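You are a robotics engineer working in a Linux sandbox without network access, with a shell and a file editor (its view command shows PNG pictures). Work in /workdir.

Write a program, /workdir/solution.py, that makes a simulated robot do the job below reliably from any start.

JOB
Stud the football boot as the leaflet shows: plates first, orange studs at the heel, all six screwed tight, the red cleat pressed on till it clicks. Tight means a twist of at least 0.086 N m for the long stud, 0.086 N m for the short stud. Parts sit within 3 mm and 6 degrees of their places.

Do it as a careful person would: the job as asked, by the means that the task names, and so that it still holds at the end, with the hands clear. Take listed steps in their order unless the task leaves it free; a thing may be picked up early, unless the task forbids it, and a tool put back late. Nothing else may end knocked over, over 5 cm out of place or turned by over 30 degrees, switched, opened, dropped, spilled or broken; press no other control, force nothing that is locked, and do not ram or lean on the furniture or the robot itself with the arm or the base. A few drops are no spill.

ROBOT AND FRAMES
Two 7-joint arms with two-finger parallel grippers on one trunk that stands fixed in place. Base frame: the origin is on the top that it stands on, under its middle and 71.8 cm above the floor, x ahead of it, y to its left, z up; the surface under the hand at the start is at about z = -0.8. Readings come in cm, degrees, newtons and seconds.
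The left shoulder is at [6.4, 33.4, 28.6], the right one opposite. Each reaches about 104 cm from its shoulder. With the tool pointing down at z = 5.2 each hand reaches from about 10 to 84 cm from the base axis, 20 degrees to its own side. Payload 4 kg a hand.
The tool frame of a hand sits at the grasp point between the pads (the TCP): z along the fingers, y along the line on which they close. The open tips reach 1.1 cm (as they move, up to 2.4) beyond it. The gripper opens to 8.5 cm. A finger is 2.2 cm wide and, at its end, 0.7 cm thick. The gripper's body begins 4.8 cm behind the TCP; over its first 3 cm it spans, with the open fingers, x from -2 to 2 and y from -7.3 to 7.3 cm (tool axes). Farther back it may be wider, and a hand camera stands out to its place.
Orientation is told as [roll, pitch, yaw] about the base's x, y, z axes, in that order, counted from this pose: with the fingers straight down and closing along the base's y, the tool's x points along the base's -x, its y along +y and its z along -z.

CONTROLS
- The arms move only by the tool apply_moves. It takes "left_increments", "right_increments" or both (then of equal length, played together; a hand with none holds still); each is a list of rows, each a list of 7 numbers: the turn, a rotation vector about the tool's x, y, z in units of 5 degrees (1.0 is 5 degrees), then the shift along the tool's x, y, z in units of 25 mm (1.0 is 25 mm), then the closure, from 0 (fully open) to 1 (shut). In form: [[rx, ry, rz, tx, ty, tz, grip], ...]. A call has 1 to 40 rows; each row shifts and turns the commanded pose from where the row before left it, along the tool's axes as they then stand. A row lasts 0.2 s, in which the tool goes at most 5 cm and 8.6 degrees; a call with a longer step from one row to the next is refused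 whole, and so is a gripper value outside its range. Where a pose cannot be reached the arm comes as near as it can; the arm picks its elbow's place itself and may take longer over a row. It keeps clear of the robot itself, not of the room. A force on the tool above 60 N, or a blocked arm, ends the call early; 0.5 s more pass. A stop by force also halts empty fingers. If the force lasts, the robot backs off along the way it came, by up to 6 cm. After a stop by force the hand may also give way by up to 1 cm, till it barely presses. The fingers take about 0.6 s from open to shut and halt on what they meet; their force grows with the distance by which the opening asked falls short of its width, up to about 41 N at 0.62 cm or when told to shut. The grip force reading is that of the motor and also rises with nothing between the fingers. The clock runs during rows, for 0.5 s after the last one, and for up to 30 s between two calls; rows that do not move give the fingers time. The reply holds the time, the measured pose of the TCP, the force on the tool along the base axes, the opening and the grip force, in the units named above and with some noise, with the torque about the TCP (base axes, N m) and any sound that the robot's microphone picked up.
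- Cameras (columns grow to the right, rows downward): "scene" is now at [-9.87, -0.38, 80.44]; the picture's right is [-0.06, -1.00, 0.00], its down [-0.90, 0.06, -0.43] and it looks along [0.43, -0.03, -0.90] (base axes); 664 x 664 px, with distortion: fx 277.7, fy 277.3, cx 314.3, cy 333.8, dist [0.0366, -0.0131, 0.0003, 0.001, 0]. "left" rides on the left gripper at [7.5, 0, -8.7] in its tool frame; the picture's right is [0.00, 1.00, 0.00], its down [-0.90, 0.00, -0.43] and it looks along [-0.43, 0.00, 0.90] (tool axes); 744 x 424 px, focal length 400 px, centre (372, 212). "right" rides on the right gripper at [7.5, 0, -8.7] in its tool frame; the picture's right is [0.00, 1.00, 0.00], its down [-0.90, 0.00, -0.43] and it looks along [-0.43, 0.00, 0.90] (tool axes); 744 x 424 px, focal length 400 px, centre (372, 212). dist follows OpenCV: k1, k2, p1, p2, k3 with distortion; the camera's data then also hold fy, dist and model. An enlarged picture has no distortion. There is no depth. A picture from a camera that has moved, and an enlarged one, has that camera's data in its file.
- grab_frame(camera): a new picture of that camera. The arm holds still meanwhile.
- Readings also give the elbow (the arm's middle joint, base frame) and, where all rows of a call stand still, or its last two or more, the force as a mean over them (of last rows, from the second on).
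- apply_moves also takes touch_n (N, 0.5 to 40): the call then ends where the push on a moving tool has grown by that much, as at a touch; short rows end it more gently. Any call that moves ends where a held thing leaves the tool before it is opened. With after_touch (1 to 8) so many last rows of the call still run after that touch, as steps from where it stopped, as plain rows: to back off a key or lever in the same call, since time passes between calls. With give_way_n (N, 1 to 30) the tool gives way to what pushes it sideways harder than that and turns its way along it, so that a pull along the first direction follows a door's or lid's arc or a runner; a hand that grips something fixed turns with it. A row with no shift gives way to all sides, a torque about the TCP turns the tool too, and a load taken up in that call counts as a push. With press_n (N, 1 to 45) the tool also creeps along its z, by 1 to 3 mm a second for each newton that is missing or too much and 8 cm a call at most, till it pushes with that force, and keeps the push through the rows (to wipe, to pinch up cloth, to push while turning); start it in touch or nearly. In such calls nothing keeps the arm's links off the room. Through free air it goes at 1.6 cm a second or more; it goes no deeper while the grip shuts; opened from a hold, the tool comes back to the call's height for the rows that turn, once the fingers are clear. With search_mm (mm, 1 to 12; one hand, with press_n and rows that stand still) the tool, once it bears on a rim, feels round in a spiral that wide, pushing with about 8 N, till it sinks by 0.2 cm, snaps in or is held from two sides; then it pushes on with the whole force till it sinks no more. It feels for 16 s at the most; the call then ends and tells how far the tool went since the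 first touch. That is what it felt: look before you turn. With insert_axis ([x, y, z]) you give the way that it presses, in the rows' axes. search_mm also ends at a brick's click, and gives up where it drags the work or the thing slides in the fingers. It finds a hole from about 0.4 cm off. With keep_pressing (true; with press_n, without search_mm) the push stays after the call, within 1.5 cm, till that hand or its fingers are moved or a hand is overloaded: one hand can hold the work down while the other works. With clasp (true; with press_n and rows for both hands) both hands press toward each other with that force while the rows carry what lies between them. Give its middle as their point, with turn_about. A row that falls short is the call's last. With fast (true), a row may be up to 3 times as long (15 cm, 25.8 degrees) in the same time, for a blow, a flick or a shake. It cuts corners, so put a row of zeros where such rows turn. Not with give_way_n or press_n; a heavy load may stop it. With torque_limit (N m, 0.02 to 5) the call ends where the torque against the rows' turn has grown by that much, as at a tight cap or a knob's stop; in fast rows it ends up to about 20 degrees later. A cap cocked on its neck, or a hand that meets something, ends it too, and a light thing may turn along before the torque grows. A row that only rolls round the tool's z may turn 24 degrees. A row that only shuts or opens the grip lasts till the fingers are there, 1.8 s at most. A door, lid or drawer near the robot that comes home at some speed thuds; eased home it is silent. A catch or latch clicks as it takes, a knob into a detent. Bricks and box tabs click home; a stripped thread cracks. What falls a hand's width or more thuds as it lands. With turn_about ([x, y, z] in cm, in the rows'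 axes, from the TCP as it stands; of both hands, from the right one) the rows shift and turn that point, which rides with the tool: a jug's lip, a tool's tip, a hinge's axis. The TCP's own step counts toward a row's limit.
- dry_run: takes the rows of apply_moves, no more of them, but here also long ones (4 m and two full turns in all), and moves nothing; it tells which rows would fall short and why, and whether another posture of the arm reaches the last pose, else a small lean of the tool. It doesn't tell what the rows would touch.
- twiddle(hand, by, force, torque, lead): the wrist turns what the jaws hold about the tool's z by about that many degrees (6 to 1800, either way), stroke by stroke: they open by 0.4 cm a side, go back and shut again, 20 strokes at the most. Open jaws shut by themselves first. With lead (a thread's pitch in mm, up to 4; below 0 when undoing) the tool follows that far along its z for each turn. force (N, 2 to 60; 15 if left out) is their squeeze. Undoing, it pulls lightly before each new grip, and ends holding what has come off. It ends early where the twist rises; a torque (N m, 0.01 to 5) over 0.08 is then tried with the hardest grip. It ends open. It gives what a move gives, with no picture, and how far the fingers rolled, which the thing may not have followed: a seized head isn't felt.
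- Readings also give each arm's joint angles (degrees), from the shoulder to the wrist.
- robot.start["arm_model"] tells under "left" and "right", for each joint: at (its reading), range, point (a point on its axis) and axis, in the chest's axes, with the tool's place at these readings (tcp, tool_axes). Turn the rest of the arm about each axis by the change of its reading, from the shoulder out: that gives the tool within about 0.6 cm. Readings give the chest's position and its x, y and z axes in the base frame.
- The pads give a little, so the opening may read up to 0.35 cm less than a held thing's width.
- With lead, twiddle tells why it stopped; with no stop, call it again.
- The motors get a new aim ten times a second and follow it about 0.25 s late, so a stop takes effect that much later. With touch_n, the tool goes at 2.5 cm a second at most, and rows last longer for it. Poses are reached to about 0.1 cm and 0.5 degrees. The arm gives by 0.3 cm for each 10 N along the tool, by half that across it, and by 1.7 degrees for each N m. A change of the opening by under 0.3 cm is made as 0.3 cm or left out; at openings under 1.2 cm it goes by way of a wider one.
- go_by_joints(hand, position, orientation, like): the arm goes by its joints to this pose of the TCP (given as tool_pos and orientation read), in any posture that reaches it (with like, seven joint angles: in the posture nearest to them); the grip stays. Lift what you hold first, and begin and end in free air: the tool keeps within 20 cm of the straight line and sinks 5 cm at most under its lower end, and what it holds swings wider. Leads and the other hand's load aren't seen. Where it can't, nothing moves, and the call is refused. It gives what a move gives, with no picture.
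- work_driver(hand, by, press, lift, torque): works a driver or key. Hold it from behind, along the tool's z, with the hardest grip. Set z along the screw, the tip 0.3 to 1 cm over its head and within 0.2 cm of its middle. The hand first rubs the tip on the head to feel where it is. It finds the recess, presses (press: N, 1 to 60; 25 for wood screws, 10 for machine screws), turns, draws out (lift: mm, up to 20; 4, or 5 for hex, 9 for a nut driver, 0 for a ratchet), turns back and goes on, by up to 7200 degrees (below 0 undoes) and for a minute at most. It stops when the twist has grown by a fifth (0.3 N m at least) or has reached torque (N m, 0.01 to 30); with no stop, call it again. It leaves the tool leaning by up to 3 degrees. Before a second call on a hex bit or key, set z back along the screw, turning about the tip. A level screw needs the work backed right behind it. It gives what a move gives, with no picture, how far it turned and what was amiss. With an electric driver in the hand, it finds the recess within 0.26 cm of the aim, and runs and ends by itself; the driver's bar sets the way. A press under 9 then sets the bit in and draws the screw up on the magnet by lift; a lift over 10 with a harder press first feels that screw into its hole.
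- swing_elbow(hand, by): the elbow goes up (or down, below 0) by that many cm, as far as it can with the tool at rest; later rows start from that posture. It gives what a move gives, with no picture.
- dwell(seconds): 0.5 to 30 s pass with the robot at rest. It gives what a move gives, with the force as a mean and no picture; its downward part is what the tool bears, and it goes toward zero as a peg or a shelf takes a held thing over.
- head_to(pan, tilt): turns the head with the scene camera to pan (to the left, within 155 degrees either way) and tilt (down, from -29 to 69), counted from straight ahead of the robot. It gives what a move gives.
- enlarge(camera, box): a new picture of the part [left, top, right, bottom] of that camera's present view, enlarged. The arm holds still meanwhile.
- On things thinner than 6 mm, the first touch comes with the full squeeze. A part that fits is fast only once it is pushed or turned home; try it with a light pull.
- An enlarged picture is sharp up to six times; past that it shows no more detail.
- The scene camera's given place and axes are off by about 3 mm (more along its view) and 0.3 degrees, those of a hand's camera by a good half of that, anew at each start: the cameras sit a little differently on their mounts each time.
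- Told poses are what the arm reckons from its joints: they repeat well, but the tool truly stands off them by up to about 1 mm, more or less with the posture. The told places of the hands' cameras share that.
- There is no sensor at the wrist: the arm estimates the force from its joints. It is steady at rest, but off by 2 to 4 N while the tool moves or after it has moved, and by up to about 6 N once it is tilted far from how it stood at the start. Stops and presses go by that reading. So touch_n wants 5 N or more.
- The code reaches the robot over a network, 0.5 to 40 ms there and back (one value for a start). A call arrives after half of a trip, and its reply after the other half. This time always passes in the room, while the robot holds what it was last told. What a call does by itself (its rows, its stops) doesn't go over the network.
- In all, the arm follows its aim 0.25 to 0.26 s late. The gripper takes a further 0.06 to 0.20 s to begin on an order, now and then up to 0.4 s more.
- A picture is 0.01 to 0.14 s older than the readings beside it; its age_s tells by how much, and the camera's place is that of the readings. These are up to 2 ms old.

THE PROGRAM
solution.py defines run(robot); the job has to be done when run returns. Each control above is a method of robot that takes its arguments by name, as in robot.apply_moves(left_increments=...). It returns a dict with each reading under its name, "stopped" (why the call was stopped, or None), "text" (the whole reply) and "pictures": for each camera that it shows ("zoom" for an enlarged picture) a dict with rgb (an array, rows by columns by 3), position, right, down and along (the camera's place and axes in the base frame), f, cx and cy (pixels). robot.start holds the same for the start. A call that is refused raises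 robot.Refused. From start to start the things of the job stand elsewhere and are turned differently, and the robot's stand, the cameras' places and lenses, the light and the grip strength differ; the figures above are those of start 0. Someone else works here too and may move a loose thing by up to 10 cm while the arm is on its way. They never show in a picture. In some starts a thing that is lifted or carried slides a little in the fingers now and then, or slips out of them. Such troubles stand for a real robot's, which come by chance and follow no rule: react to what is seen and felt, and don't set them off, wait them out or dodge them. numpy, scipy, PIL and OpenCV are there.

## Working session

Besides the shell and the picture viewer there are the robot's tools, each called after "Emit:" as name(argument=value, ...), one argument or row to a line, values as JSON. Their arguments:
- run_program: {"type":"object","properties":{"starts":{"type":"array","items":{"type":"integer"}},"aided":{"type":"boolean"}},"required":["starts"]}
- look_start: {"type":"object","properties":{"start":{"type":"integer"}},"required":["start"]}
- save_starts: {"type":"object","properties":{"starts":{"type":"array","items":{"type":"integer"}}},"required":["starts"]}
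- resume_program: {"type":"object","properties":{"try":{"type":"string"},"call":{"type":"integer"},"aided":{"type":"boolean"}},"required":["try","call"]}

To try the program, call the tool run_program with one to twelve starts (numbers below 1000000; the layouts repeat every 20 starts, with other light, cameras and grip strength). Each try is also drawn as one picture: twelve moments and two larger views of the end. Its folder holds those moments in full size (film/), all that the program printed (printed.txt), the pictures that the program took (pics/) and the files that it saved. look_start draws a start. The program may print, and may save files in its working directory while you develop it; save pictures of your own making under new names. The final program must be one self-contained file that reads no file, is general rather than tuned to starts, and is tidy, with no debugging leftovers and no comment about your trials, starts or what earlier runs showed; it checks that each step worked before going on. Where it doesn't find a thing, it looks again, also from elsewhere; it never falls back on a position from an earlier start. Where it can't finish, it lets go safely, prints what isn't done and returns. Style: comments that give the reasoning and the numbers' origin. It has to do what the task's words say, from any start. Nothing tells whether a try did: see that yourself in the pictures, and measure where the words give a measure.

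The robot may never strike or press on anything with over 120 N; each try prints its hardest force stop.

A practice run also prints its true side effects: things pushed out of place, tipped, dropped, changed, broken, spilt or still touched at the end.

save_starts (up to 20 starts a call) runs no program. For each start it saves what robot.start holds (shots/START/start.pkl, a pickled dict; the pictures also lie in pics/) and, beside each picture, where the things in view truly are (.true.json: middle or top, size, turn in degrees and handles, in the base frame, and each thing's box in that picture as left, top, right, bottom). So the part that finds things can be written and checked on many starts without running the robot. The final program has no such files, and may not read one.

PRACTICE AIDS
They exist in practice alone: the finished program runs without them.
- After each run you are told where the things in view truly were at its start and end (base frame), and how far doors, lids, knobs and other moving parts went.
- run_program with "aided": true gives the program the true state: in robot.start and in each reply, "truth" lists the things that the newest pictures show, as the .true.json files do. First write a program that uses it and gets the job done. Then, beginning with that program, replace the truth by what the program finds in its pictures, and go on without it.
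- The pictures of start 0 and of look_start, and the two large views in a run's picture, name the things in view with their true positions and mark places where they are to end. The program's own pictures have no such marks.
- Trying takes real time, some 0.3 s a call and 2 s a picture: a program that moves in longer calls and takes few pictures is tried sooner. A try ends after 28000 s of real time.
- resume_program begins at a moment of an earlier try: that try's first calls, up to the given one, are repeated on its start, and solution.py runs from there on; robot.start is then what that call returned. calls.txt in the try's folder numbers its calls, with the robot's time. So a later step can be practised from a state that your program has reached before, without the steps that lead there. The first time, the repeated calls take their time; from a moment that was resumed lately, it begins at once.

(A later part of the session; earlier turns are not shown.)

```bash
cd /workdir; D=$(ls -d runs/* | tail -1); echo $D; grep -v -e ^back $D/printed.txt | cut -c1-190 | head -28
```

```text
runs/009_start0
first 6 68.8 [26.1  -8.5  17.63] 146.7 F [-0.1 -1.  -0.1] Tz -0.02 gap 1.81 41.3 q3,7 11.3 -80.1 | [26.1, -8.5] -33.0 15.0 []
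up 8 69.9 [26.15 -8.48 17.89] 146.9 F [-1.2  2.7 -1.7] Tz -0.08 gap 2.37 0.1 q3,7 11.3 -79.9 | [26.1, -8.5] -33.0 15.0 []
turn 25 81.1 [26.11 -8.5  17.86] 146.8 F [ 2.6 -1.1 -1.9] Tz 0.0 gap 1.68 17.2 q3,7 13.0 -80.0 | [26.1, -8.5] 80.0 15.0 []
turn 43 92.2 [26.17 -8.55 17.85] 146.6 F [ 3.  -0.8 -1.9] Tz -0.01 gap 1.68 17.1 q3,7 13.1 -79.5 | [26.1, -8.5] -146.0 14.9 []
turn 63 104.6 [26.19 -8.59 17.85] 146.5 F [ 1.2 -1.5  0. ] Tz 0.02 gap 1.68 16.9 q3,7 13.1 -79.7 | [26.1, -8.5] -12.0 14.9 []
turn 80 116.3 [26.08 -8.49 17.82] 147.0 F [ 0.1 -1.1 -0.6] Tz -0.08 gap 1.76 19.3 q3,7 6.4 -81.8 | [26.1, -8.5] 112.0 14.8 []
turn 95 127.3 [26.07 -8.49 17.85] 147.2 F [-2.2  2.4  0.6] Tz -0.1 gap 1.81 22.9 q3,7 9.2 -80.9 | [26.1, -8.5] -129.0 14.7 []
side 97 129.3 [26.58 -8.5  17.34] 176.8 F [1.3 1.  0.8] Tz 0.08 gap 2.37 0.1 q3,7 4.1 -51.9 | [26.1, -8.5] -129.0 14.7 []
turn 108 134.5 [26.59 -8.89 17.34] 144.1 F [ 2.6 -0.4 -1. ] Tz -0.03 gap 1.68 19.2 q3,7 8.6 -82.6 | [26.1, -8.5] 166.0 14.7 []
turn 118 140.8 [26.57 -8.88 17.32] 143.7 F [ 2.5 -2.6  0.5] Tz 0.04 gap 1.81 23.7 q3,7 7.0 -83.7 | [26.1, -8.5] 100.0 14.7 []
turn 133 147.9 [26.55 -8.82 17.32] 144.4 F [ 0.5 -0.9 -2. ] Tz 0.07 gap 1.68 19.6 q3,7 5.5 -83.4 | [26.1, -8.5] 33.0 14.7 []
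turn 142 153.8 [26.57 -8.86 17.31] 144.0 F [ 0.8 -1.2 -0.9] Tz -0.14 gap 1.81 23.8 q3,7 4.4 -84.3 | [26.1, -8.5] -33.0 14.7 []
turn 154 160.1 [26.59 -8.88 17.41] 143.8 F [ 2.1 -3.6 -1. ] Tz -0.02 gap 1.68 19.6 q3,7 3.2 -85.0 | [26.1, -8.5] -103.0 14.7 []
turn 165 166.4 [26.56 -8.85 17.36] 144.0 F [-1.2 -0.8  0.3] Tz 0.16 gap 1.81 23.3 q3,7 2.2 -84.7 | [26.1, -8.5] -169.0 14.7 []
turn 177 172.3 [26.55 -8.85 17.32] 144.0 F [ 2.  -2.5 -2.1] Tz -0.09 gap 1.68 19.4 q3,7 1.4 -85.5 | [26.1, -8.5] 123.0 14.6 []
turn 190 179.4 [26.53 -8.84 17.36] 144.2 F [ 0.6 -3.8 -2. ] Tz -0.13 gap 1.81 23.9 q3,7 0.5 -85.1 | [26.1, -8.5] 57.0 14.6 []
turn 202 186.2 [26.56 -8.86 17.32] 144.0 F [-0.5 -1.  -1.3] Tz 0.0 gap 1.68 20.6 q3,7 -0.1 -85.6 | [26.1, -8.5] -12.0 14.6 []
turn 213 192.1 [26.56 -8.85 17.33] 143.9 F [ 1.1 -4.5 -1.4] Tz 0.05 gap 1.81 23.9 q3,7 -0.7 -86.1 | [26.1, -8.5] -78.0 14.6 []
turn 228 199.1 [26.57 -8.89 17.39] 144.7 F [ 2.6 -0.7 -1.3] Tz 0.06 gap 1.68 19.3 q3,7 -1.5 -85.8 | [26.1, -8.5] -147.0 14.6 ['stopped in row 9 (right hand): the torque grew by the amount as
rest 231 200.3 [26.57 -8.89 17.39] 144.7 F [ 1.5  0.  -1.3] Tz 0.04 gap 1.68 19.5 q3,7 -1.5 -85.8 | [26.1, -8.5] -147.0 14.6 []
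more 239 205.9 [26.59 -8.26 17.38] -151.5 F [-0.7  3.4  0.1] Tz 0.04 gap 1.81 40.4 q3,7 -13.2 -26.7 | [26.1, -8.5] -149.0 14.6 []
more 242 207.5 [26.6  -8.29 17.4 ] -154.7 F [-0.3  3.6 -0.4] Tz 0.09 gap 1.81 40.8 q3,7 -12.6 -29.6 | [26.1, -8.5] -153.0 14.6 []
more 245 209.0 [26.61 -8.32 17.4 ] -157.8 F [-1.3  2.8 -1.6] Tz 0.1 gap 1.81 41.0 q3,7 -12.1 -32.5 | [26.1, -8.5] -156.0 14.6 []
more 248 210.5 [26.63 -8.33 17.38] -160.6 F [-0.9  2.7 -1.3] Tz 0.12 gap 1.81 40.6 q3,7 -11.6 -35.1 | [26.1, -8.5] -159.0 14.6 []
more 251 212.1 [26.64 -8.36 17.38] -163.8 F [-0.3  3.5 -2.3] Tz 0.04 gap 1.81 41.1 q3,7 -11.0 -38.0 | [26.1, -8.5] -162.0 14.6 []
more 254 213.6 [26.65 -8.44 17.37] -166.9 F [ 0.5  3.6 -2. ] Tz -0.02 gap 1.81 41.1 q3,7 -10.4 -40.8 | [26.1, -8.5] -165.0 14.6 []
more 257 215.2 [26.65 -8.46 17.37] -169.6 F [ 0.6  3.8 -1.6] Tz 0.02 gap 1.81 41.2 q3,7 -9.9 -43.3 | [26.1, -8.5] -167.0 14.6 []
more 260 216.7 [26.65 -8.49 17.37] -172.7 F [-0.6  3.6 -1.6] Tz 0.1 gap 1.81 40.6 q3,7 -9.4 -46.2 | [26.1, -8.5] -171.0 14.6 []
```

```bash
cd /workdir && ls -la . src runs && cat src/a_base.py src/b_fit.py
```

```text
.:
total 68
drwxr-xr-x  7 agent agent 4096 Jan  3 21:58 .
drwxr-xr-x 22 root  root  4096 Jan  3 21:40 ..
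-rw-r--r--  1 agent agent  875 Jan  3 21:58 dev.py
-rw-r--r--  1 agent agent  496 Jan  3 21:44 mont.py
-rw-r--r--  1 agent agent  668 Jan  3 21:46 mt.py
drwxr-xr-x  2 agent agent 4096 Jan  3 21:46 pics
drwxr-xr-x  9 agent agent 4096 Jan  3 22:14 runs
drwxr-xr-x 34 agent agent 4096 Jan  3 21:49 shots
-rw-r--r--  1 agent agent 9312 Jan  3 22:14 solution.py
drwxr-xr-x  2 agent agent 4096 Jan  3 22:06 src
drwxr-xr-x  3 agent agent 4096 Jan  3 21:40 start0
-rw-r--r--  1 agent agent  796 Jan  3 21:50 t1.py
-rw-r--r--  1 agent agent  882 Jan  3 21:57 t2.py
-rw-r--r--  1 agent agent 1809 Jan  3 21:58 t3.py
-rw-r--r--  1 agent agent 2484 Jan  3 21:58 t4.py

runs:
total 36
drwxr-xr-x 9 agent agent 4096 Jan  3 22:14 .
drwxr-xr-x 7 agent agent 4096 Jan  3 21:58 ..
drwxr-xr-x 4 agent agent 4096 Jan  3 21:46 002_start0
drwxr-xr-x 4 agent agent 4096 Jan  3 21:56 004_start0
drwxr-xr-x 4 agent agent 4096 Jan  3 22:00 005_start0
drwxr-xr-x 4 agent agent 4096 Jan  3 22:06 006_start0
drwxr-xr-x 3 agent agent 4096 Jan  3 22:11 007_start0
drwxr-xr-x 4 agent agent 4096 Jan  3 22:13 008_start0
drwxr-xr-x 4 agent agent 4096 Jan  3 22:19 009_start0

src:
total 44
drwxr-xr-x 2 agent agent 4096 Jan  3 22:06 .
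drwxr-xr-x 7 agent agent 4096 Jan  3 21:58 ..
-rw-r--r-- 1 agent agent 4435 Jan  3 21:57 a_base.py
-rw-r--r-- 1 agent agent 8943 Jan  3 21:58 b_fit.py
-rw-r--r-- 1 agent agent 2666 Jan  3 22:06 x_hand0.py
-rw-r--r-- 1 agent agent 2192 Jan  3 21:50 x_run1.py
-rw-r--r-- 1 agent agent 2342 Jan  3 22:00 x_run2.py
-rw-r--r-- 1 agent agent 2211 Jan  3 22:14 x_run3.py
import itertools

import cv2
import numpy as np
from scipy import ndimage
from scipy.optimize import least_squares
from scipy.spatial import ConvexHull
from scipy.spatial.transform import Rotation

UP = np.array([0.0, 0.0, 1.0])
FINGERS_DOWN = np.diag([-1.0, 1.0, -1.0])


class Trouble(Exception):
    """A step did not work; the message says which."""


# ---------------------------------------------------------------- geometry

def unit(v):
    v = np.asarray(v, float)
    return v / np.linalg.norm(v, axis=-1, keepdims=True)


def turn(axis, degrees):
    return Rotation.from_rotvec(unit(axis) * np.radians(degrees)).as_matrix()


def turn_by(vector):
    """Rotation matrix of a rotation vector in degrees."""
    return cv2.Rodrigues(np.radians(np.asarray(vector, float)))[0]


def turn_between(a, b):
    """Rotation vector (degrees, in a's axes) that takes the axes a to the axes b."""
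    return np.degrees(Rotation.from_matrix(a.T @ b).as_rotvec())


def level(heading):
    return np.array([np.cos(np.radians(heading)), np.sin(np.radians(heading)), 0.0])


def heading_of(v):
    return float(np.degrees(np.arctan2(v[1], v[0])))


def wrap(angle, period=360.0):
    return (angle + period / 2) % period - period / 2


def down(yaw):
    """Tool axes with the fingers straight down; the camera looks toward heading yaw."""
    return turn(UP, yaw) @ FINGERS_DOWN


def at_height(p, z):
    return np.array([p[0], p[1], z])


# ---------------------------------------------------------------- the arms

class Chain:
    """Kinematics of one arm, from robot.start["arm_model"]."""

    def __init__(self, model, chest):
        self.zero = np.array(model["at"], float)
        self.low, self.high = np.array(model["range"], float).T
        self.points = np.array(model["point"], float) + chest
        self.axes = unit(model["axis"])
        self.tcp = np.array(model["tcp"], float) + chest
        self.tool = np.array(model["tool_axes"], float).T

    def forward(self, q):
        """TCP, tool axes, and each joint's point and axis at the angles q."""
        R, t = np.eye(3), np.zeros(3)
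        points, axes = np.empty((7, 3)), np.empty((7, 3))
        for i in range(7):
            points[i], axes[i] = R @ self.points[i] + t, R @ self.axes[i]
            step = turn_by(axes[i] * (q[i] - self.zero[i]))
            R, t = step @ R, step @ (t - points[i]) + points[i]
        return R @ self.tcp + t, R @ self.tool, points, axes

    def solve(self, p, R, seed, swivel=0.0):
        """Angles that reach the pose with the third joint at swivel, or None.

        With the third joint at 0 the elbow stands straight above the line from
        shoulder to wrist, well clear of the head's pole and of the table.
        """
        q = np.array(seed, float)
        q[2] = swivel
        free = [0, 1, 3, 4, 5, 6]
        for _ in range(60):
            tcp, tool, points, axes = self.forward(q)
            miss = np.r_[(p - tcp) / 30, cv2.Rodrigues(R @ tool.T)[0].ravel()]
            if np.abs(miss).max() < 1e-3:
                q = wrap(q)
                return q
            J = np.vstack([np.cross(axes, tcp - points).T / 30, axes.T])[:, free]
            step = np.degrees(np.linalg.solve(J.T @ J + 1e-4 * np.eye(6), J.T @ miss))
            q[free] += step * min(1.0, 25 / np.abs(step).max())
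        return None

    def slack(self, q):
        """Degrees to the nearest joint limit."""
        return float(min((q - self.low).min(), (self.high - q).min()))

    def posture(self, p, R):
        """An elbow-up posture for the pose with room to the joint limits, or None."""
        wrist = p - R[:, 2] * np.linalg.norm(self.tcp - self.points[5])
        base = heading_of(wrist - self.points[0]) * self.axes[0][2]
        best, best_worth = None, -np.inf
        seed = [base, 15, 0, 110, 10, 55, 0]
        for swivel in (0, 20, -20, 40, -40):
            q = self.solve(p, R, seed, swivel)
            if q is None:
                continue
            if swivel == 0:
                seed = q
            flipped = wrap(q * [1, 1, 1, 1, 1, -1, 1] + [0, 0, 0, 0, 180, 0, 180])
            for option in (q, flipped):
                worth = min(self.slack(option), 12) - abs(swivel) / 8 - abs(option[4]) / 100
                if self.slack(option) > 1 and worth > best_worth:
                    best, best_worth = option, worth
            if best_worth > 9:
                break
        return best


# ---------------------------------------------------------------- shapes

class Shape:
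    """A thing made of convex solids, with the edges that a camera sees on it.

    holes lists (middle, radius, outward z sign) of round holes in its flat faces.
    """

    def __init__(self, solids, holes=(), spacing=0.12):
        self.solids = [np.asarray(s, float) for s in solids]
        self.corners = np.vstack(self.solids)
        self.planes, rows = [], []
        for solid in self.solids:
            hull = ConvexHull(solid)
            self.planes.append(np.unique(hull.equations.round(4), axis=0))
            for i, (triangle, others) in enumerate(zip(hull.simplices, hull.neighbors)):
                for k, j in enumerate(others):
                    n, m = hull.equations[i, :3], hull.equations[j, :3]
                    if j > i and n @ m < 0.9999:
                        a, b = solid[np.delete(triangle, k)]
                        length = np.linalg.norm(b - a)
                        count = int(length / spacing) + 1
                        rows += [[*(a + (b - a) * (s + 0.5) / count), *unit(b - a), *n, *m,
                                  length / count] for s in range(count)]
        for middle, radius, sign in holes:
            rows += [[*(middle + radius * level(a)), *level(a + 90), *(sign * UP), 0, 0, 0,
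                      radius * np.radians(15)] for a in range(0, 360, 15)]
        rows = np.array(rows)
        self.points, self.tangents = rows[:, 0:3], rows[:, 3:6]
        self.sides, self.lengths = (rows[:, 6:9], rows[:, 9:12]), rows[:, 12]
        self.sharp = (self.sides[0] * self.sides[1]).sum(1) < np.cos(np.radians(40))

    def hides(self, points, eye):
        """Which of the points lie inside or behind the shape, seen from the eye."""
        hidden = np.zeros(len(points), bool)
        for planes in self.planes:
            height = points @ planes[:, :3].T + planes[:, 3] + 0.015
            rate = (eye - points) @ planes[:, :3].T + 1e-12
            enters = np.where(rate < 0, -height / rate, 0).max(1).clip(0)
            leaves = np.where(rate > 0, -height / rate, 1).min(1)
            hidden |= enters < leaves
        return hidden

    def edges(self, eye):
        """Indices of the outline and crease points seen from the eye."""
        first, second = (((eye - self.points) * n).sum(1) > 0 for n in self.sides)
        seen = np.flatnonzero((first != second) | (self.sharp & first))
        return seen[~self.hides(self.points[seen], eye)]


def box(x, y, z):
    return np.array(list(itertools.product(x, y, z)), float)


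def lathe(profile, sides=24):
    """Corners of a turned solid from its (radius, height) pairs."""
    return np.array([r * level(a * 360 / sides) + h * UP for r, h in profile for a in range(sides)])


# ---------------------------------------------------------------- pictures

class View:
    """A picture with its camera. mount corrects the told pose: cm and degrees in its axes."""

    def __init__(self, picture, mount=np.zeros(6)):
        self.rgb = np.ascontiguousarray(picture["rgb"])
        self.f = picture["f"]
        self.centre = np.array([picture["cx"], picture["cy"]]) - 0.5
        u, _, vt = np.linalg.svd(np.c_[picture["right"], picture["down"], picture["along"]])
        self.told = u @ vt, np.array(picture["position"], float)
        self.R, self.eye = self.corrected(mount)
        self.smooth = cv2.GaussianBlur(self.rgb.astype(np.float32), (0, 0), 0.9)
        self.free = np.ones(self.rgb.shape[:2], np.uint8)

    def corrected(self, mount):
        R, eye = self.told
        return R @ turn_by(mount[3:]), eye + R @ mount[:3]

    def pixels(self, local):
        return self.f * local[..., :2] / np.maximum(local[..., 2:], 0.1) + self.centre

    def project(self, points):
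        return self.pixels((np.asarray(points) - self.eye) @ self.R)

    def ray(self, pixel):
        flat = (np.asarray(pixel, float) - self.centre) / self.f
        return unit(flat @ self.R[:, :2].T + self.R[:, 2])

    def on_level(self, pixel, z):
        ray = self.ray(pixel)
        return self.eye + ray * (z - self.eye[2]) / ray[..., 2:]

    def scale(self, point):
        """Pixels per cm at that point."""
        return self.f / max((point - self.eye) @ self.R[:, 2], 0.1)

    def sample(self, image, pixels):
        grid = np.asarray(pixels, np.float32)
        flat = grid.reshape(grid.shape[0], -1, 2)
        out = cv2.remap(image, flat, None, cv2.INTER_LINEAR, borderMode=cv2.BORDER_REPLICATE)
        return out.reshape(grid.shape[:-1] + image.shape[2:])

    def shows(self, pixels, border=3):
        rows, columns = self.free.shape
        inside = ((pixels > border) & (pixels < [columns - border, rows - border])).all(-1)
        return inside & (self.sample(self.free, pixels) > 0)

    def paint(self, image, solids, value=1):
        for solid in solids:
            outline = cv2.convexHull(np.round(self.project(solid) * 8).astype(np.int32))
            cv2.fillConvexPoly(image, outline, value, shift=3)
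        return image


def match_edges(view, shape, R, t, reach):
    """Look across each edge of the shape (posed in the camera's axes) for a step in colour.

    Gives the model points, the edges' normals, the pixels found, and for each point the
    length of edge that it stands for and how clear its step is (0 to 1).
    """
    seen = shape.edges(-R.T @ t)
    here = view.pixels(shape.points[seen] @ R.T + t)
    if len(seen):
        shown = view.shows(here)
        seen, here = seen[shown], here[shown]
    if len(seen) == 0:
        return None
    points, scale = shape.points[seen], view.f / t[2]
    along = (view.pixels((points + 0.01 * shape.tangents[seen]) @ R.T + t) - here) * 100 + 1e-9
    length = shape.lengths[seen] * np.linalg.norm(along, axis=1) / scale
    along = unit(along)
    normal = along[:, ::-1] * [1, -1]
    span = max(reach * scale, 2.0)
    offsets = np.arange(-round(span * 2) - 2, round(span * 2) + 3) / 2
    line = here[:, None] + normal[:, None] * offsets[:, None]
    colours = sum(view.sample(view.smooth, line + along[:, None] * s) for s in (-1.2, 0, 1.2)) / 3
    # Dividing by the root of the brightness lets edges in shade count like lit ones.
    step = np.linalg.norm(colours[:, 2:] - colours[:, :-2], axis=2)
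    step *= np.sqrt(120 / (colours[:, 1:-1].mean(2) + 20))
    before, middle, after = step[:, :-2], step[:, 1:-1], step[:, 2:]
    peaks = (middle >= before) & (middle > after)
    worth = peaks * np.sqrt(middle) * np.exp(-0.7 * (offsets[2:-2] / span) ** 2)
    pick = np.arange(len(seen)), worth.argmax(1)
    a, b, c = before[pick], middle[pick], after[pick]
    shift = offsets[2:-2][pick[1]] + np.clip(0.25 * (a - c) / (a - 2 * b + c - 1e-6), -0.5, 0.5)
    clear = np.clip((b - 2.0) / 6.0, 0, 1) * peaks[pick]
    return points, normal, here + normal * shift[:, None], length, clear


def fit_edges(sights, x0, spread, reaches):
    """Adjust the numbers x till the shapes' edges lie on the pictures' edges.

    sights lists (view, shape, locate), where locate(x, view) gives the shape's axes and
    origin in that camera's axes. spread tells how far each number may be off x0, reaches
    how far (cm) to look for an edge in each round. Gives x and, for each sight, the share
    of its edges that the picture bears out (nan if none are in the picture).
    """
    x0, spread = np.array(x0, float), np.array(spread, float)
    x = x0.copy()
    for reach in reaches:
        found = [match_edges(view, shape, *locate(x, view), reach) for view, shape, locate in sights]
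        used = [(sight, match) for sight, match in zip(sights, found) if match is not None]
        if not used:
            return x, np.full(len(sights), np.nan)

        def misses(x):
            out = []
            for (view, _, locate), (points, normal, pixels, _, _) in used:
                R, t = locate(x, view)
                local = points @ R.T + t
                out.append(((view.pixels(local) - pixels) * normal).sum(1) * local[:, 2] / view.f)
            return out

        # Each mm of clear edge counts as one measurement good to 0.3 mm.
        trust = np.concatenate([match[3] * match[4] for _, match in used]) / 0.1 / 0.03 ** 2
        miss = np.concatenate(misses(x))
        J = np.array([(np.concatenate(misses(x + d)) - miss) * 100 for d in np.diag(spread) / 100]).T
        step = np.zeros(len(x))
        for _ in range(5):
            weight = trust / (1 + ((miss + J @ step) / (reach / 3)) ** 2)
            step = -np.linalg.solve(J.T @ (J * weight[:, None]) + np.eye(len(x)),
                                    J.T @ (weight * miss) + (x - x0) / spread)
        x = x + step * spread
    left = iter(misses(x))
    shares = [np.nan if match is None else
              np.average(match[4] * (np.abs(next(left)) < 0.6 * reaches[-1]), weights=match[3] + 1e-9)
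              for match in found]
    return x, np.array(shares)
```

```bash
cd /workdir && cat src/x_hand0.py && cat src/x_run3.py && cat dev.py && cat t4.py && tail -20 runs/009_start0/calls.txt
```

```text
import pickle
class Hand:
    def __init__(self, robot, name):
        self.robot, self.name = robot, name
        self.chain = Chain(robot.start["arm_model"][name], np.array(robot.start["chest position"]))
        self.take(robot.start); self.aim_p, self.aim_R = self.p, self.R; self.closure=0.0
    def take(self, r):
        n=self.name; self.reply=r
        self.p=np.array(r[n+"_tool_pos"]); self.R=Rotation.from_euler("xyz",r[n+"_orientation"],degrees=True).as_matrix()@FINGERS_DOWN
        self.q=np.array(r[n+"_joint angles"]); self.gap=r[n+"_finger_gap"]; self.force=np.array(r[n+"_force"])
        return r
    def show(self,tag=''):
        r=self.reply;n=self.name
        extra=[l for l in r['text'].split('\n') if not l.startswith(('left_','right_','chest','head','clock')) and 'joints allow' not in l]
        print(tag,r['clock'],n,r[n+'_tool_pos'],r[n+'_orientation'],'F',r[n+'_force'],'T',r[n+'_wrist_torque'],'gap',self.gap,r[n+'_gripper_force'],'q',r[n+'_joint angles'],[e[:110] for e in extra])
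    def move(self,p=None,R=None,closure=None,step=3.0,rest=2,**kw):
        p=self.aim_p if p is None else np.array(p,float); R=self.aim_R if R is None else R
        if closure is not None: self.closure=closure
        rv=turn_between(self.aim_R,R); n=int(max(np.linalg.norm(p-self.aim_p)/step,np.linalg.norm(rv)/8))+1
        rows=[];A=self.aim_R
        for i in range(n):
            rows.append([*(rv/n/5),*(A.T@(p-self.aim_p)/n/2.5),self.closure]);A=A@turn_by(rv/n)
        rows+=[[0]*6+[self.closure]]*rest
        r=self.take(self.robot.apply_moves(**{self.name+'_increments':[[float(x) for x in row] for row in rows]},**kw))
        self.aim_p,self.aim_R=(self.p,self.R) if r['stopped'] or kw else (p,R)
        self.show('move '+str(np.round(p,2)))
        return r
    def travel(self,p,R):
        p=np.array(p,float);q=self.chain.posture(p,R)
        rpy=Rotation.from_matrix(R@FINGERS_DOWN).as_euler('xyz',degrees=True)
        self.take(self.robot.go_by_joints(hand=self.name,position=p.tolist(),orientation=rpy.tolist(),like=q.tolist()))
        self.aim_p,self.aim_R=p,R
        self.show('travel '+str(np.round(p,2))+str(np.round(q)))
LOG=[]
def snap(h,tag,box=None,cam=None):
    cam=cam or h.name
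    r=h.robot.grab_frame(camera=cam) if box is None else h.robot.enlarge(camera=cam,box=box)
    pic=list(r['pictures'].values())[0]
    LOG.append(dict(tag=tag,hand=h.name,pic=pic,p=h.p,R=h.R,aim_p=h.aim_p,aim_R=h.aim_R,gap=h.gap,truth=r.get('truth')))
    return r
def dump(robot): pickle.dump(dict(start=robot.start,log=LOG),open('log.pkl','wb'))
def truth(robot,name): return [t for t in robot.start['truth'] if t['name']==name]
import time
def run(robot):
  try:
    H=Hand(robot,'right'); H.closure=1; T0=time.time()
    def tr(r,tag):
        t=[t for t in r['truth'] if t['name']=='short stud' and t['centre'][2]>10][0]
        extra=[l[:150] for l in r['text'].split('\n') if not l.startswith(('left_','right_','chest','head','clock')) and 'joints allow' not in l]
        print(tag,int(time.time()-T0),r['clock'],H.p,r['right_orientation'][2],'F',H.force,'Tz',r['right_wrist_torque'][2],'gap',H.gap,r['right_gripper_force'],'q3,7',H.q[2],H.q[6],'|',t['centre'][:2],t['yaw'],t['foot_top_z'][0],extra)
    Z=[248,170,496,311]
    def rows(rs,tag,**kw):
        r=H.take(robot.apply_moves(right_increments=[[float(x) for x in q] for q in rs],**kw)); tr(r,tag); return r
    def roll(deg,dz,g,step=22):
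        n=int(np.ceil(abs(deg)/step))
        return [[0,0,deg/n/5,0,0,dz/n/2.5,g]]*n
    still=lambda g,n=1:[[0]*6+[g]]*n
    up=lambda d,g:[[0,0,0,0,0,-d/2.5,g]]
    op=1-2.35/8.5; cl=1-1.35/8.5
    rows(roll(120,0,1,11),'first')
    rows(still(op)+up(.3,op),'up')
    for k in range(5): rows(still(op)+roll(-240,0,op,11)+still(cl),'back'); rows(roll(240,0,cl,11),'turn',torque_limit=0.3)
    # rib lies toward -x of this post; at yaw -183 the tool's x points away from it
    rows(still(op)+roll(-wrap(177-H.reply['right_orientation'][2]),0,op,11)+[[0,0,0,.5/2.5,0,0,op]]+up(17.4-H.p[2],op)+roll(33,0,op,11),'side',turn_about=[0,0,0]) if False else None
    rows(still(op)+roll(-wrap(177-H.reply['right_orientation'][2]),0,op,11)+[[0,0,0,.5/2.5,0,0,op]]+up(17.33-H.p[2],op),'side')
    A=dict(turn_about=[-.5,0,0])
    snap(H,'s',Z)
    for k in range(22):
        rows(still(op)+roll(-wrap(210-H.reply['right_orientation'][2]),0,op,8)+still(op)+still(cl),'back',**A)
        r=rows(roll(66,0,cl,8),'turn',torque_limit=0.2,**A)
        if r['stopped']: break
    snap(H,'s',Z)
    rows(still(cl,3),'rest')
    rows(still(op)+roll(-wrap(211-H.reply['right_orientation'][2]),0,op,8)+still(op)+still(1)+still(1,3),'back',**A)
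    for k in range(8): rows(roll(3,0,1,1.5)+still(1,3),'more',**A)
    for k in range(4): rows(roll(10,0,1,2)+still(1,3),'more',**A)
    rows(still(op)+up(3,op),'off')
    snap(H,'s',Z)
  finally: dump(robot)
import pickle,glob,sys,time
for f in sorted(glob.glob('/workdir/src/[a-w]_*.py')): exec(compile(open(f).read(),f,'exec'))
np.set_printoptions(precision=3,suppress=True,linewidth=200)
def overlay(view,shape,R,t,size=220,half=None,cam=None):
    Rc,eye=cam or (view.R,view.eye)
    Rl,tl=Rc.T@R,Rc.T@(t-eye)
    P=view.pixels(shape.points[shape.edges(-Rl.T@tl)]@Rl.T+tl)
    c=(P.min(0)+P.max(0))/2; h=half or (P.max(0)-P.min(0)).max()*0.7
    s=size/2/h
    M=np.array([[s,0,size/2-s*c[0]],[0,s,size/2-s*c[1]]])
    im=cv2.warpAffine(view.rgb,M,(size,size),flags=cv2.INTER_CUBIC)
    for p in P: cv2.circle(im,tuple(np.round(M@[*p,1]).astype(int).tolist()),0,(0,255,255),-1)
    return im
def sheet(ims,cols,name='pics/a.png'):
    ims=list(ims)+[ims[0]*0]*(-len(ims)%cols)
    cv2.imwrite(name,np.vstack([np.hstack(ims[i:i+cols]) for i in range(0,len(ims),cols)])[...,::-1])
exec(open('dev.py').read())
L=pickle.load(open('runs/004_start0/log.pkl','rb'))['log']
M=np.array([-0.065,-0.176,0.,-0.102,0.094,0.093])
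def hexring(h,af=0.8,rc=0.88):
    return [min(rc,af/np.cos(np.radians(wrap(a,60))))*level(a)+h*UP for k in range(6) for a in (60*k+22,60*k+30,60*k+38)]
def stud(d): return Shape([hexring(0,d[0],d[1])+hexring(d[2],d[0],d[1]),lathe([(d[3],d[2]),(d[4],d[5]),(d[4]*.6,d[6]-.07),(.02,d[6])])],spacing=.08)
def cleat(d): return Shape([lathe([(d[0],0),(d[0],d[1]),(d[2],d[3]),(d[2]*.6,d[4]-.05),(.02,d[4])],36)])
def plate(Ln):
    return lambda d: Shape([box([-Ln/2,Ln/2],[-1.3,1.3],[0,d[0]]),box([-d[1],d[1]],[-d[4],d[4]],[d[0],d[2]])],[(np.array([s*(Ln/2-1),0,d[0]]),d[3],1) for s in(-1,1)])
def loc(x,v):
    R,e=v.corrected(x[4:]);return R.T@turn(UP,x[3]),R.T@(x[:3]-e)
ims=[]
for tag,mk,d,x in [('long stud',stud,[.8,.88,1.0,.78,.57,1.8,2.0],[31.8,-38.3,-.75,-147]),('short stud',stud,[.8,.88,.8,.78,.55,1.3,1.5],[29.4,-23.5,0.05,149]),('centre cleat',cleat,[1.1,.85,.65,1.45,1.6],[38.9,-25.7,0.05,0]),
   ('black',plate(5.9),[.3,.4,1.1,.32,1.3],[27.9,19.7,1.2,5]),('blue',plate(7.4),[.3,.4,1.1,.32,1.3],[32.1,28.2,1.2,5]),('green',plate(6.2),[.3,.4,1.1,.32,1.3],[22.2,27.3,1.2,5])]:
    V=[View(l['pic']) for l in L if l['tag']==tag]; d=np.array(d); pl=' ' not in tag
    sp=[1,1,.05,30]+([.3,.3,.001,.1,.1,.1] if pl else [1e-4]*6)
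    res=[fit_edges([(v,mk(d),loc) for v in V],np.r_[x[:3],x[3]+a,M*(not pl)],sp,[.3,.2,.2,.1,.1,.07,.05]) for a in ((0,) if pl else(0,30))]
    x,sh=max(res,key=lambda r:r[1].mean())
    def score(d):
        s=mk(d);tot=[]
        for v in V:
            R,t=loc(x,v);p,n,px,ln,cl=match_edges(v,s,R,t,.04)
            m=((v.pixels(p@R.T+t)-px)*n).sum(1)*t[2]/v.f
            tot.append(np.average(cl*np.exp(-(m/.02)**2),weights=ln))
        return np.mean(tot)
    for it in range(3):
        for k in range(len(d)):
            c=[d[k]+e for e in np.arange(-.06,.061,.01)]
            sc=[score(np.r_[d[:k],e,d[k+1:]])-abs(e-d[k])*.02 for e in c]; d[k]=c[int(np.argmax(sc))]
        x,sh=fit_edges([(v,mk(d),loc) for v in V],x,sp,[.07,.05])
    print(tag,d,x,sh)
    for v in V: ims.append(overlay(v,mk(d),*loc(x,v),330,cam=(np.eye(3),np.zeros(3))))
sheet(ims[:10],5)
for l in L:
    if l['tag']=='fingers':
        v=View(l['pic'],M);g=l['gap']/2
        print(g,l['R'].T@(v.eye-l['p']),[v.project(l['p']+l['R']@np.array(q)) for q in([1.1,-g-.75,2.4],[1.1,-g,2.4],[1.1,g,2.4],[1.1,g+.75,2.4],[1.1,g+.75,2.3])])
68 192.1 s apply_moves
69 196.1 s apply_moves
70 199.1 s apply_moves
71 199.1 s enlarge
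72 200.3 s apply_moves
73 204.4 s apply_moves
74 205.9 s apply_moves
75 207.5 s apply_moves
76 209.0 s apply_moves
77 210.5 s apply_moves
78 212.1 s apply_moves
79 213.6 s apply_moves
80 215.2 s apply_moves
81 216.7 s apply_moves
82 218.8 s apply_moves
83 221.0 s apply_moves
84 223.1 s apply_moves
85 225.3 s apply_moves
86 226.4 s apply_moves
87 226.4 s enlarge
```

```bash
cd /workdir && cut -c1-260 runs/009_start0/printed.txt | tail -45; head -40 runs/009_start0/calls.txt | tail -10
```

```text
turn 43 92.2 [26.17 -8.55 17.85] 146.6 F [ 3.  -0.8 -1.9] Tz -0.01 gap 1.68 17.1 q3,7 13.1 -79.5 | [26.1, -8.5] -146.0 14.9 []
back 50 98.3 [26.14 -8.54 17.9 ] 26.8 F [-0.8 -0.8  0.2] Tz -0.07 gap 1.81 19.6 q3,7 -27.5 147.4 | [26.1, -8.5] -146.0 14.9 []
turn 63 104.6 [26.19 -8.59 17.85] 146.5 F [ 1.2 -1.5  0. ] Tz 0.02 gap 1.68 16.9 q3,7 13.1 -79.7 | [26.1, -8.5] -12.0 14.9 []
back 71 111.3 [26.16 -8.52 17.91] 27.1 F [ 0.1 -1.2  2.8] Tz 0.12 gap 1.81 19.9 q3,7 -32.8 145.2 | [26.1, -8.5] -12.0 14.9 []
turn 80 116.3 [26.08 -8.49 17.82] 147.0 F [ 0.1 -1.1 -0.6] Tz -0.08 gap 1.76 19.3 q3,7 6.4 -81.8 | [26.1, -8.5] 112.0 14.8 []
back 86 122.4 [26.16 -8.51 17.92] 27.1 F [ 0.9 -1.2 -0.5] Tz 0.01 gap 1.81 23.3 q3,7 -33.3 144.9 | [26.1, -8.5] 112.0 14.8 []
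turn 95 127.3 [26.07 -8.49 17.85] 147.2 F [-2.2  2.4  0.6] Tz -0.1 gap 1.81 22.9 q3,7 9.2 -80.9 | [26.1, -8.5] -129.0 14.7 []
side 97 129.3 [26.58 -8.5  17.34] 176.8 F [1.3 1.  0.8] Tz 0.08 gap 2.37 0.1 q3,7 4.1 -51.9 | [26.1, -8.5] -129.0 14.7 []
back 102 132.1 [26.64 -8.25 17.34] -149.9 F [ 2.2  1.6 -1.3] Tz 0.07 gap 1.68 19.8 q3,7 -2.3 -20.4 | [26.1, -8.5] -128.0 14.7 []
turn 108 134.5 [26.59 -8.89 17.34] 144.1 F [ 2.6 -0.4 -1. ] Tz -0.03 gap 1.68 19.2 q3,7 8.6 -82.6 | [26.1, -8.5] 166.0 14.7 []
back 113 138.5 [26.61 -8.21 17.34] -150.0 F [ 2.9  1.4 -1.4] Tz 0.09 gap 1.81 23.9 q3,7 -4.0 -21.2 | [26.1, -8.5] 166.0 14.7 []
turn 118 140.8 [26.57 -8.88 17.32] 143.7 F [ 2.5 -2.6  0.5] Tz 0.04 gap 1.81 23.7 q3,7 7.0 -83.7 | [26.1, -8.5] 100.0 14.7 []
back 123 144.8 [26.6  -8.27 17.35] -149.8 F [-0.1 -2.3  0.6] Tz -0.05 gap 1.68 20.0 q3,7 -5.5 -21.8 | [26.1, -8.5] 99.0 14.7 []
turn 133 147.9 [26.55 -8.82 17.32] 144.4 F [ 0.5 -0.9 -2. ] Tz 0.07 gap 1.68 19.6 q3,7 5.5 -83.4 | [26.1, -8.5] 33.0 14.7 []
back 137 151.5 [26.62 -8.24 17.34] -149.9 F [ 0.4  2.1 -1.6] Tz 0.04 gap 1.81 23.4 q3,7 -6.8 -22.3 | [26.1, -8.5] 33.0 14.7 []
turn 142 153.8 [26.57 -8.86 17.31] 144.0 F [ 0.8 -1.2 -0.9] Tz -0.14 gap 1.81 23.8 q3,7 4.4 -84.3 | [26.1, -8.5] -33.0 14.7 []
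back 147 157.8 [26.62 -8.23 17.43] -150.1 F [3.1 1.1 0.8] Tz 0.03 gap 1.68 19.3 q3,7 -8.0 -23.2 | [26.1, -8.5] -36.0 14.7 []
turn 154 160.1 [26.59 -8.88 17.41] 143.8 F [ 2.1 -3.6 -1. ] Tz -0.02 gap 1.68 19.6 q3,7 3.2 -85.0 | [26.1, -8.5] -103.0 14.7 []
back 160 164.1 [26.6  -8.24 17.37] -149.9 F [-0.5  2.2 -0.7] Tz 0.04 gap 1.81 24.4 q3,7 -9.2 -23.2 | [26.1, -8.5] -103.0 14.7 []
turn 165 166.4 [26.56 -8.85 17.36] 144.0 F [-1.2 -0.8  0.3] Tz 0.16 gap 1.81 23.3 q3,7 2.2 -84.7 | [26.1, -8.5] -169.0 14.7 []
back 170 170.0 [26.6  -8.24 17.38] -149.8 F [-0.4  1.1 -3.2] Tz 0.06 gap 1.68 19.8 q3,7 -10.1 -23.5 | [26.1, -8.5] -171.0 14.7 []
turn 177 172.3 [26.55 -8.85 17.32] 144.0 F [ 2.  -2.5 -2.1] Tz -0.09 gap 1.68 19.4 q3,7 1.4 -85.5 | [26.1, -8.5] 123.0 14.6 []
back 183 176.3 [26.56 -8.26 17.37] -150.0 F [-0.3  0.2  0.4] Tz 0.0 gap 1.81 23.9 q3,7 -10.9 -24.2 | [26.1, -8.5] 122.0 14.6 []
turn 190 179.4 [26.53 -8.84 17.36] 144.2 F [ 0.6 -3.8 -2. ] Tz -0.13 gap 1.81 23.9 q3,7 0.5 -85.1 | [26.1, -8.5] 57.0 14.6 []
back 196 183.8 [26.59 -8.25 17.34] -150.0 F [ 0.9 -0.2 -1. ] Tz 0.07 gap 1.68 19.9 q3,7 -11.8 -24.2 | [26.1, -8.5] 54.0 14.6 []
turn 202 186.2 [26.56 -8.86 17.32] 144.0 F [-0.5 -1.  -1.3] Tz 0.0 gap 1.68 20.6 q3,7 -0.1 -85.6 | [26.1, -8.5] -12.0 14.6 []
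back 207 189.8 [26.6  -8.24 17.35] -150.0 F [-0.3  1.8 -1.2] Tz 0.02 gap 1.81 23.6 q3,7 -12.4 -24.8 | [26.1, -8.5] -12.0 14.6 []
turn 213 192.1 [26.56 -8.85 17.33] 143.9 F [ 1.1 -4.5 -1.4] Tz 0.05 gap 1.81 23.9 q3,7 -0.7 -86.1 | [26.1, -8.5] -78.0 14.6 []
back 219 196.1 [26.61 -8.21 17.41] -149.9 F [ 3.6 -2.  -0.8] Tz -0.09 gap 1.68 19.5 q3,7 -13.1 -24.6 | [26.1, -8.5] -81.0 14.6 []
turn 228 199.1 [26.57 -8.89 17.39] 144.7 F [ 2.6 -0.7 -1.3] Tz 0.06 gap 1.68 19.3 q3,7 -1.5 -85.8 | [26.1, -8.5] -147.0 14.6 ['stopped in row 9 (right hand): the torque grew by the amount asked; the commanded pose is now the measured one']
rest 231 200.3 [26.57 -8.89 17.39] 144.7 F [ 1.5  0.  -1.3] Tz 0.04 gap 1.68 19.5 q3,7 -1.5 -85.8 | [26.1, -8.5] -147.0 14.6 []
back 236 204.4 [26.57 -8.23 17.38] -148.8 F [-0.2  3.7 -0.5] Tz -0.01 gap 1.81 40.8 q3,7 -13.7 -24.2 | [26.1, -8.5] -147.0 14.6 []
more 239 205.9 [26.59 -8.26 17.38] -151.5 F [-0.7  3.4  0.1] Tz 0.04 gap 1.81 40.4 q3,7 -13.2 -26.7 | [26.1, -8.5] -149.0 14.6 []
more 242 207.5 [26.6  -8.29 17.4 ] -154.7 F [-0.3  3.6 -0.4] Tz 0.09 gap 1.81 40.8 q3,7 -12.6 -29.6 | [26.1, -8.5] -153.0 14.6 []
more 245 209.0 [26.61 -8.32 17.4 ] -157.8 F [-1.3  2.8 -1.6] Tz 0.1 gap 1.81 41.0 q3,7 -12.1 -32.5 | [26.1, -8.5] -156.0 14.6 []
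more 248 210.5 [26.63 -8.33 17.38] -160.6 F [-0.9  2.7 -1.3] Tz 0.12 gap 1.81 40.6 q3,7 -11.6 -35.1 | [26.1, -8.5] -159.0 14.6 []
more 251 212.1 [26.64 -8.36 17.38] -163.8 F [-0.3  3.5 -2.3] Tz 0.04 gap 1.81 41.1 q3,7 -11.0 -38.0 | [26.1, -8.5] -162.0 14.6 []
more 254 213.6 [26.65 -8.44 17.37] -166.9 F [ 0.5  3.6 -2. ] Tz -0.02 gap 1.81 41.1 q3,7 -10.4 -40.8 | [26.1, -8.5] -165.0 14.6 []
more 257 215.2 [26.65 -8.46 17.37] -169.6 F [ 0.6  3.8 -1.6] Tz 0.02 gap 1.81 41.2 q3,7 -9.9 -43.3 | [26.1, -8.5] -167.0 14.6 []
more 260 216.7 [26.65 -8.49 17.37] -172.7 F [-0.6  3.6 -1.6] Tz 0.1 gap 1.81 40.6 q3,7 -9.4 -46.2 | [26.1, -8.5] -171.0 14.6 []
more 263 218.8 [26.65 -8.57 17.38] 177.2 F [-0.6  2.2 -0.8] Tz 0.01 gap 1.81 40.6 q3,7 -7.6 -55.6 | [26.1, -8.5] 179.0 14.6 []
more 268 221.0 [26.66 -8.66 17.37] 167.3 F [-0.1  1.8 -2. ] Tz -0.04 gap 1.81 40.7 q3,7 -5.9 -64.7 | [26.1, -8.5] 169.0 14.6 []
more 272 223.1 [26.62 -8.75 17.38] 157.4 F [ 0.9  1.  -0.5] Tz 0.02 gap 1.81 40.7 q3,7 -4.2 -73.9 | [26.1, -8.5] 160.0 14.6 []
more 276 225.3 [26.58 -8.83 17.38] 147.2 F [-0.1  0.7 -0.2] Tz 0.06 gap 1.81 41.0 q3,7 -2.5 -83.4 | [26.1, -8.5] 149.0 14.6 []
off 277 226.4 [26.53 -8.87 20.41] 147.2 F [-1.8  1.8 -1.5] Tz -0.1 gap 2.37 0.0 q3,7 -2.6 -83.2 | [26.1, -8.5] 149.0 14.6 []
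31 62.8 s apply_moves
32 64.0 s apply_moves
33 64.0 s enlarge
34 66.0 s apply_moves
35 68.8 s apply_moves
36 69.9 s apply_moves
37 76.1 s apply_moves
38 81.1 s apply_moves
39 87.2 s apply_moves
40 92.2 s apply_moves
```

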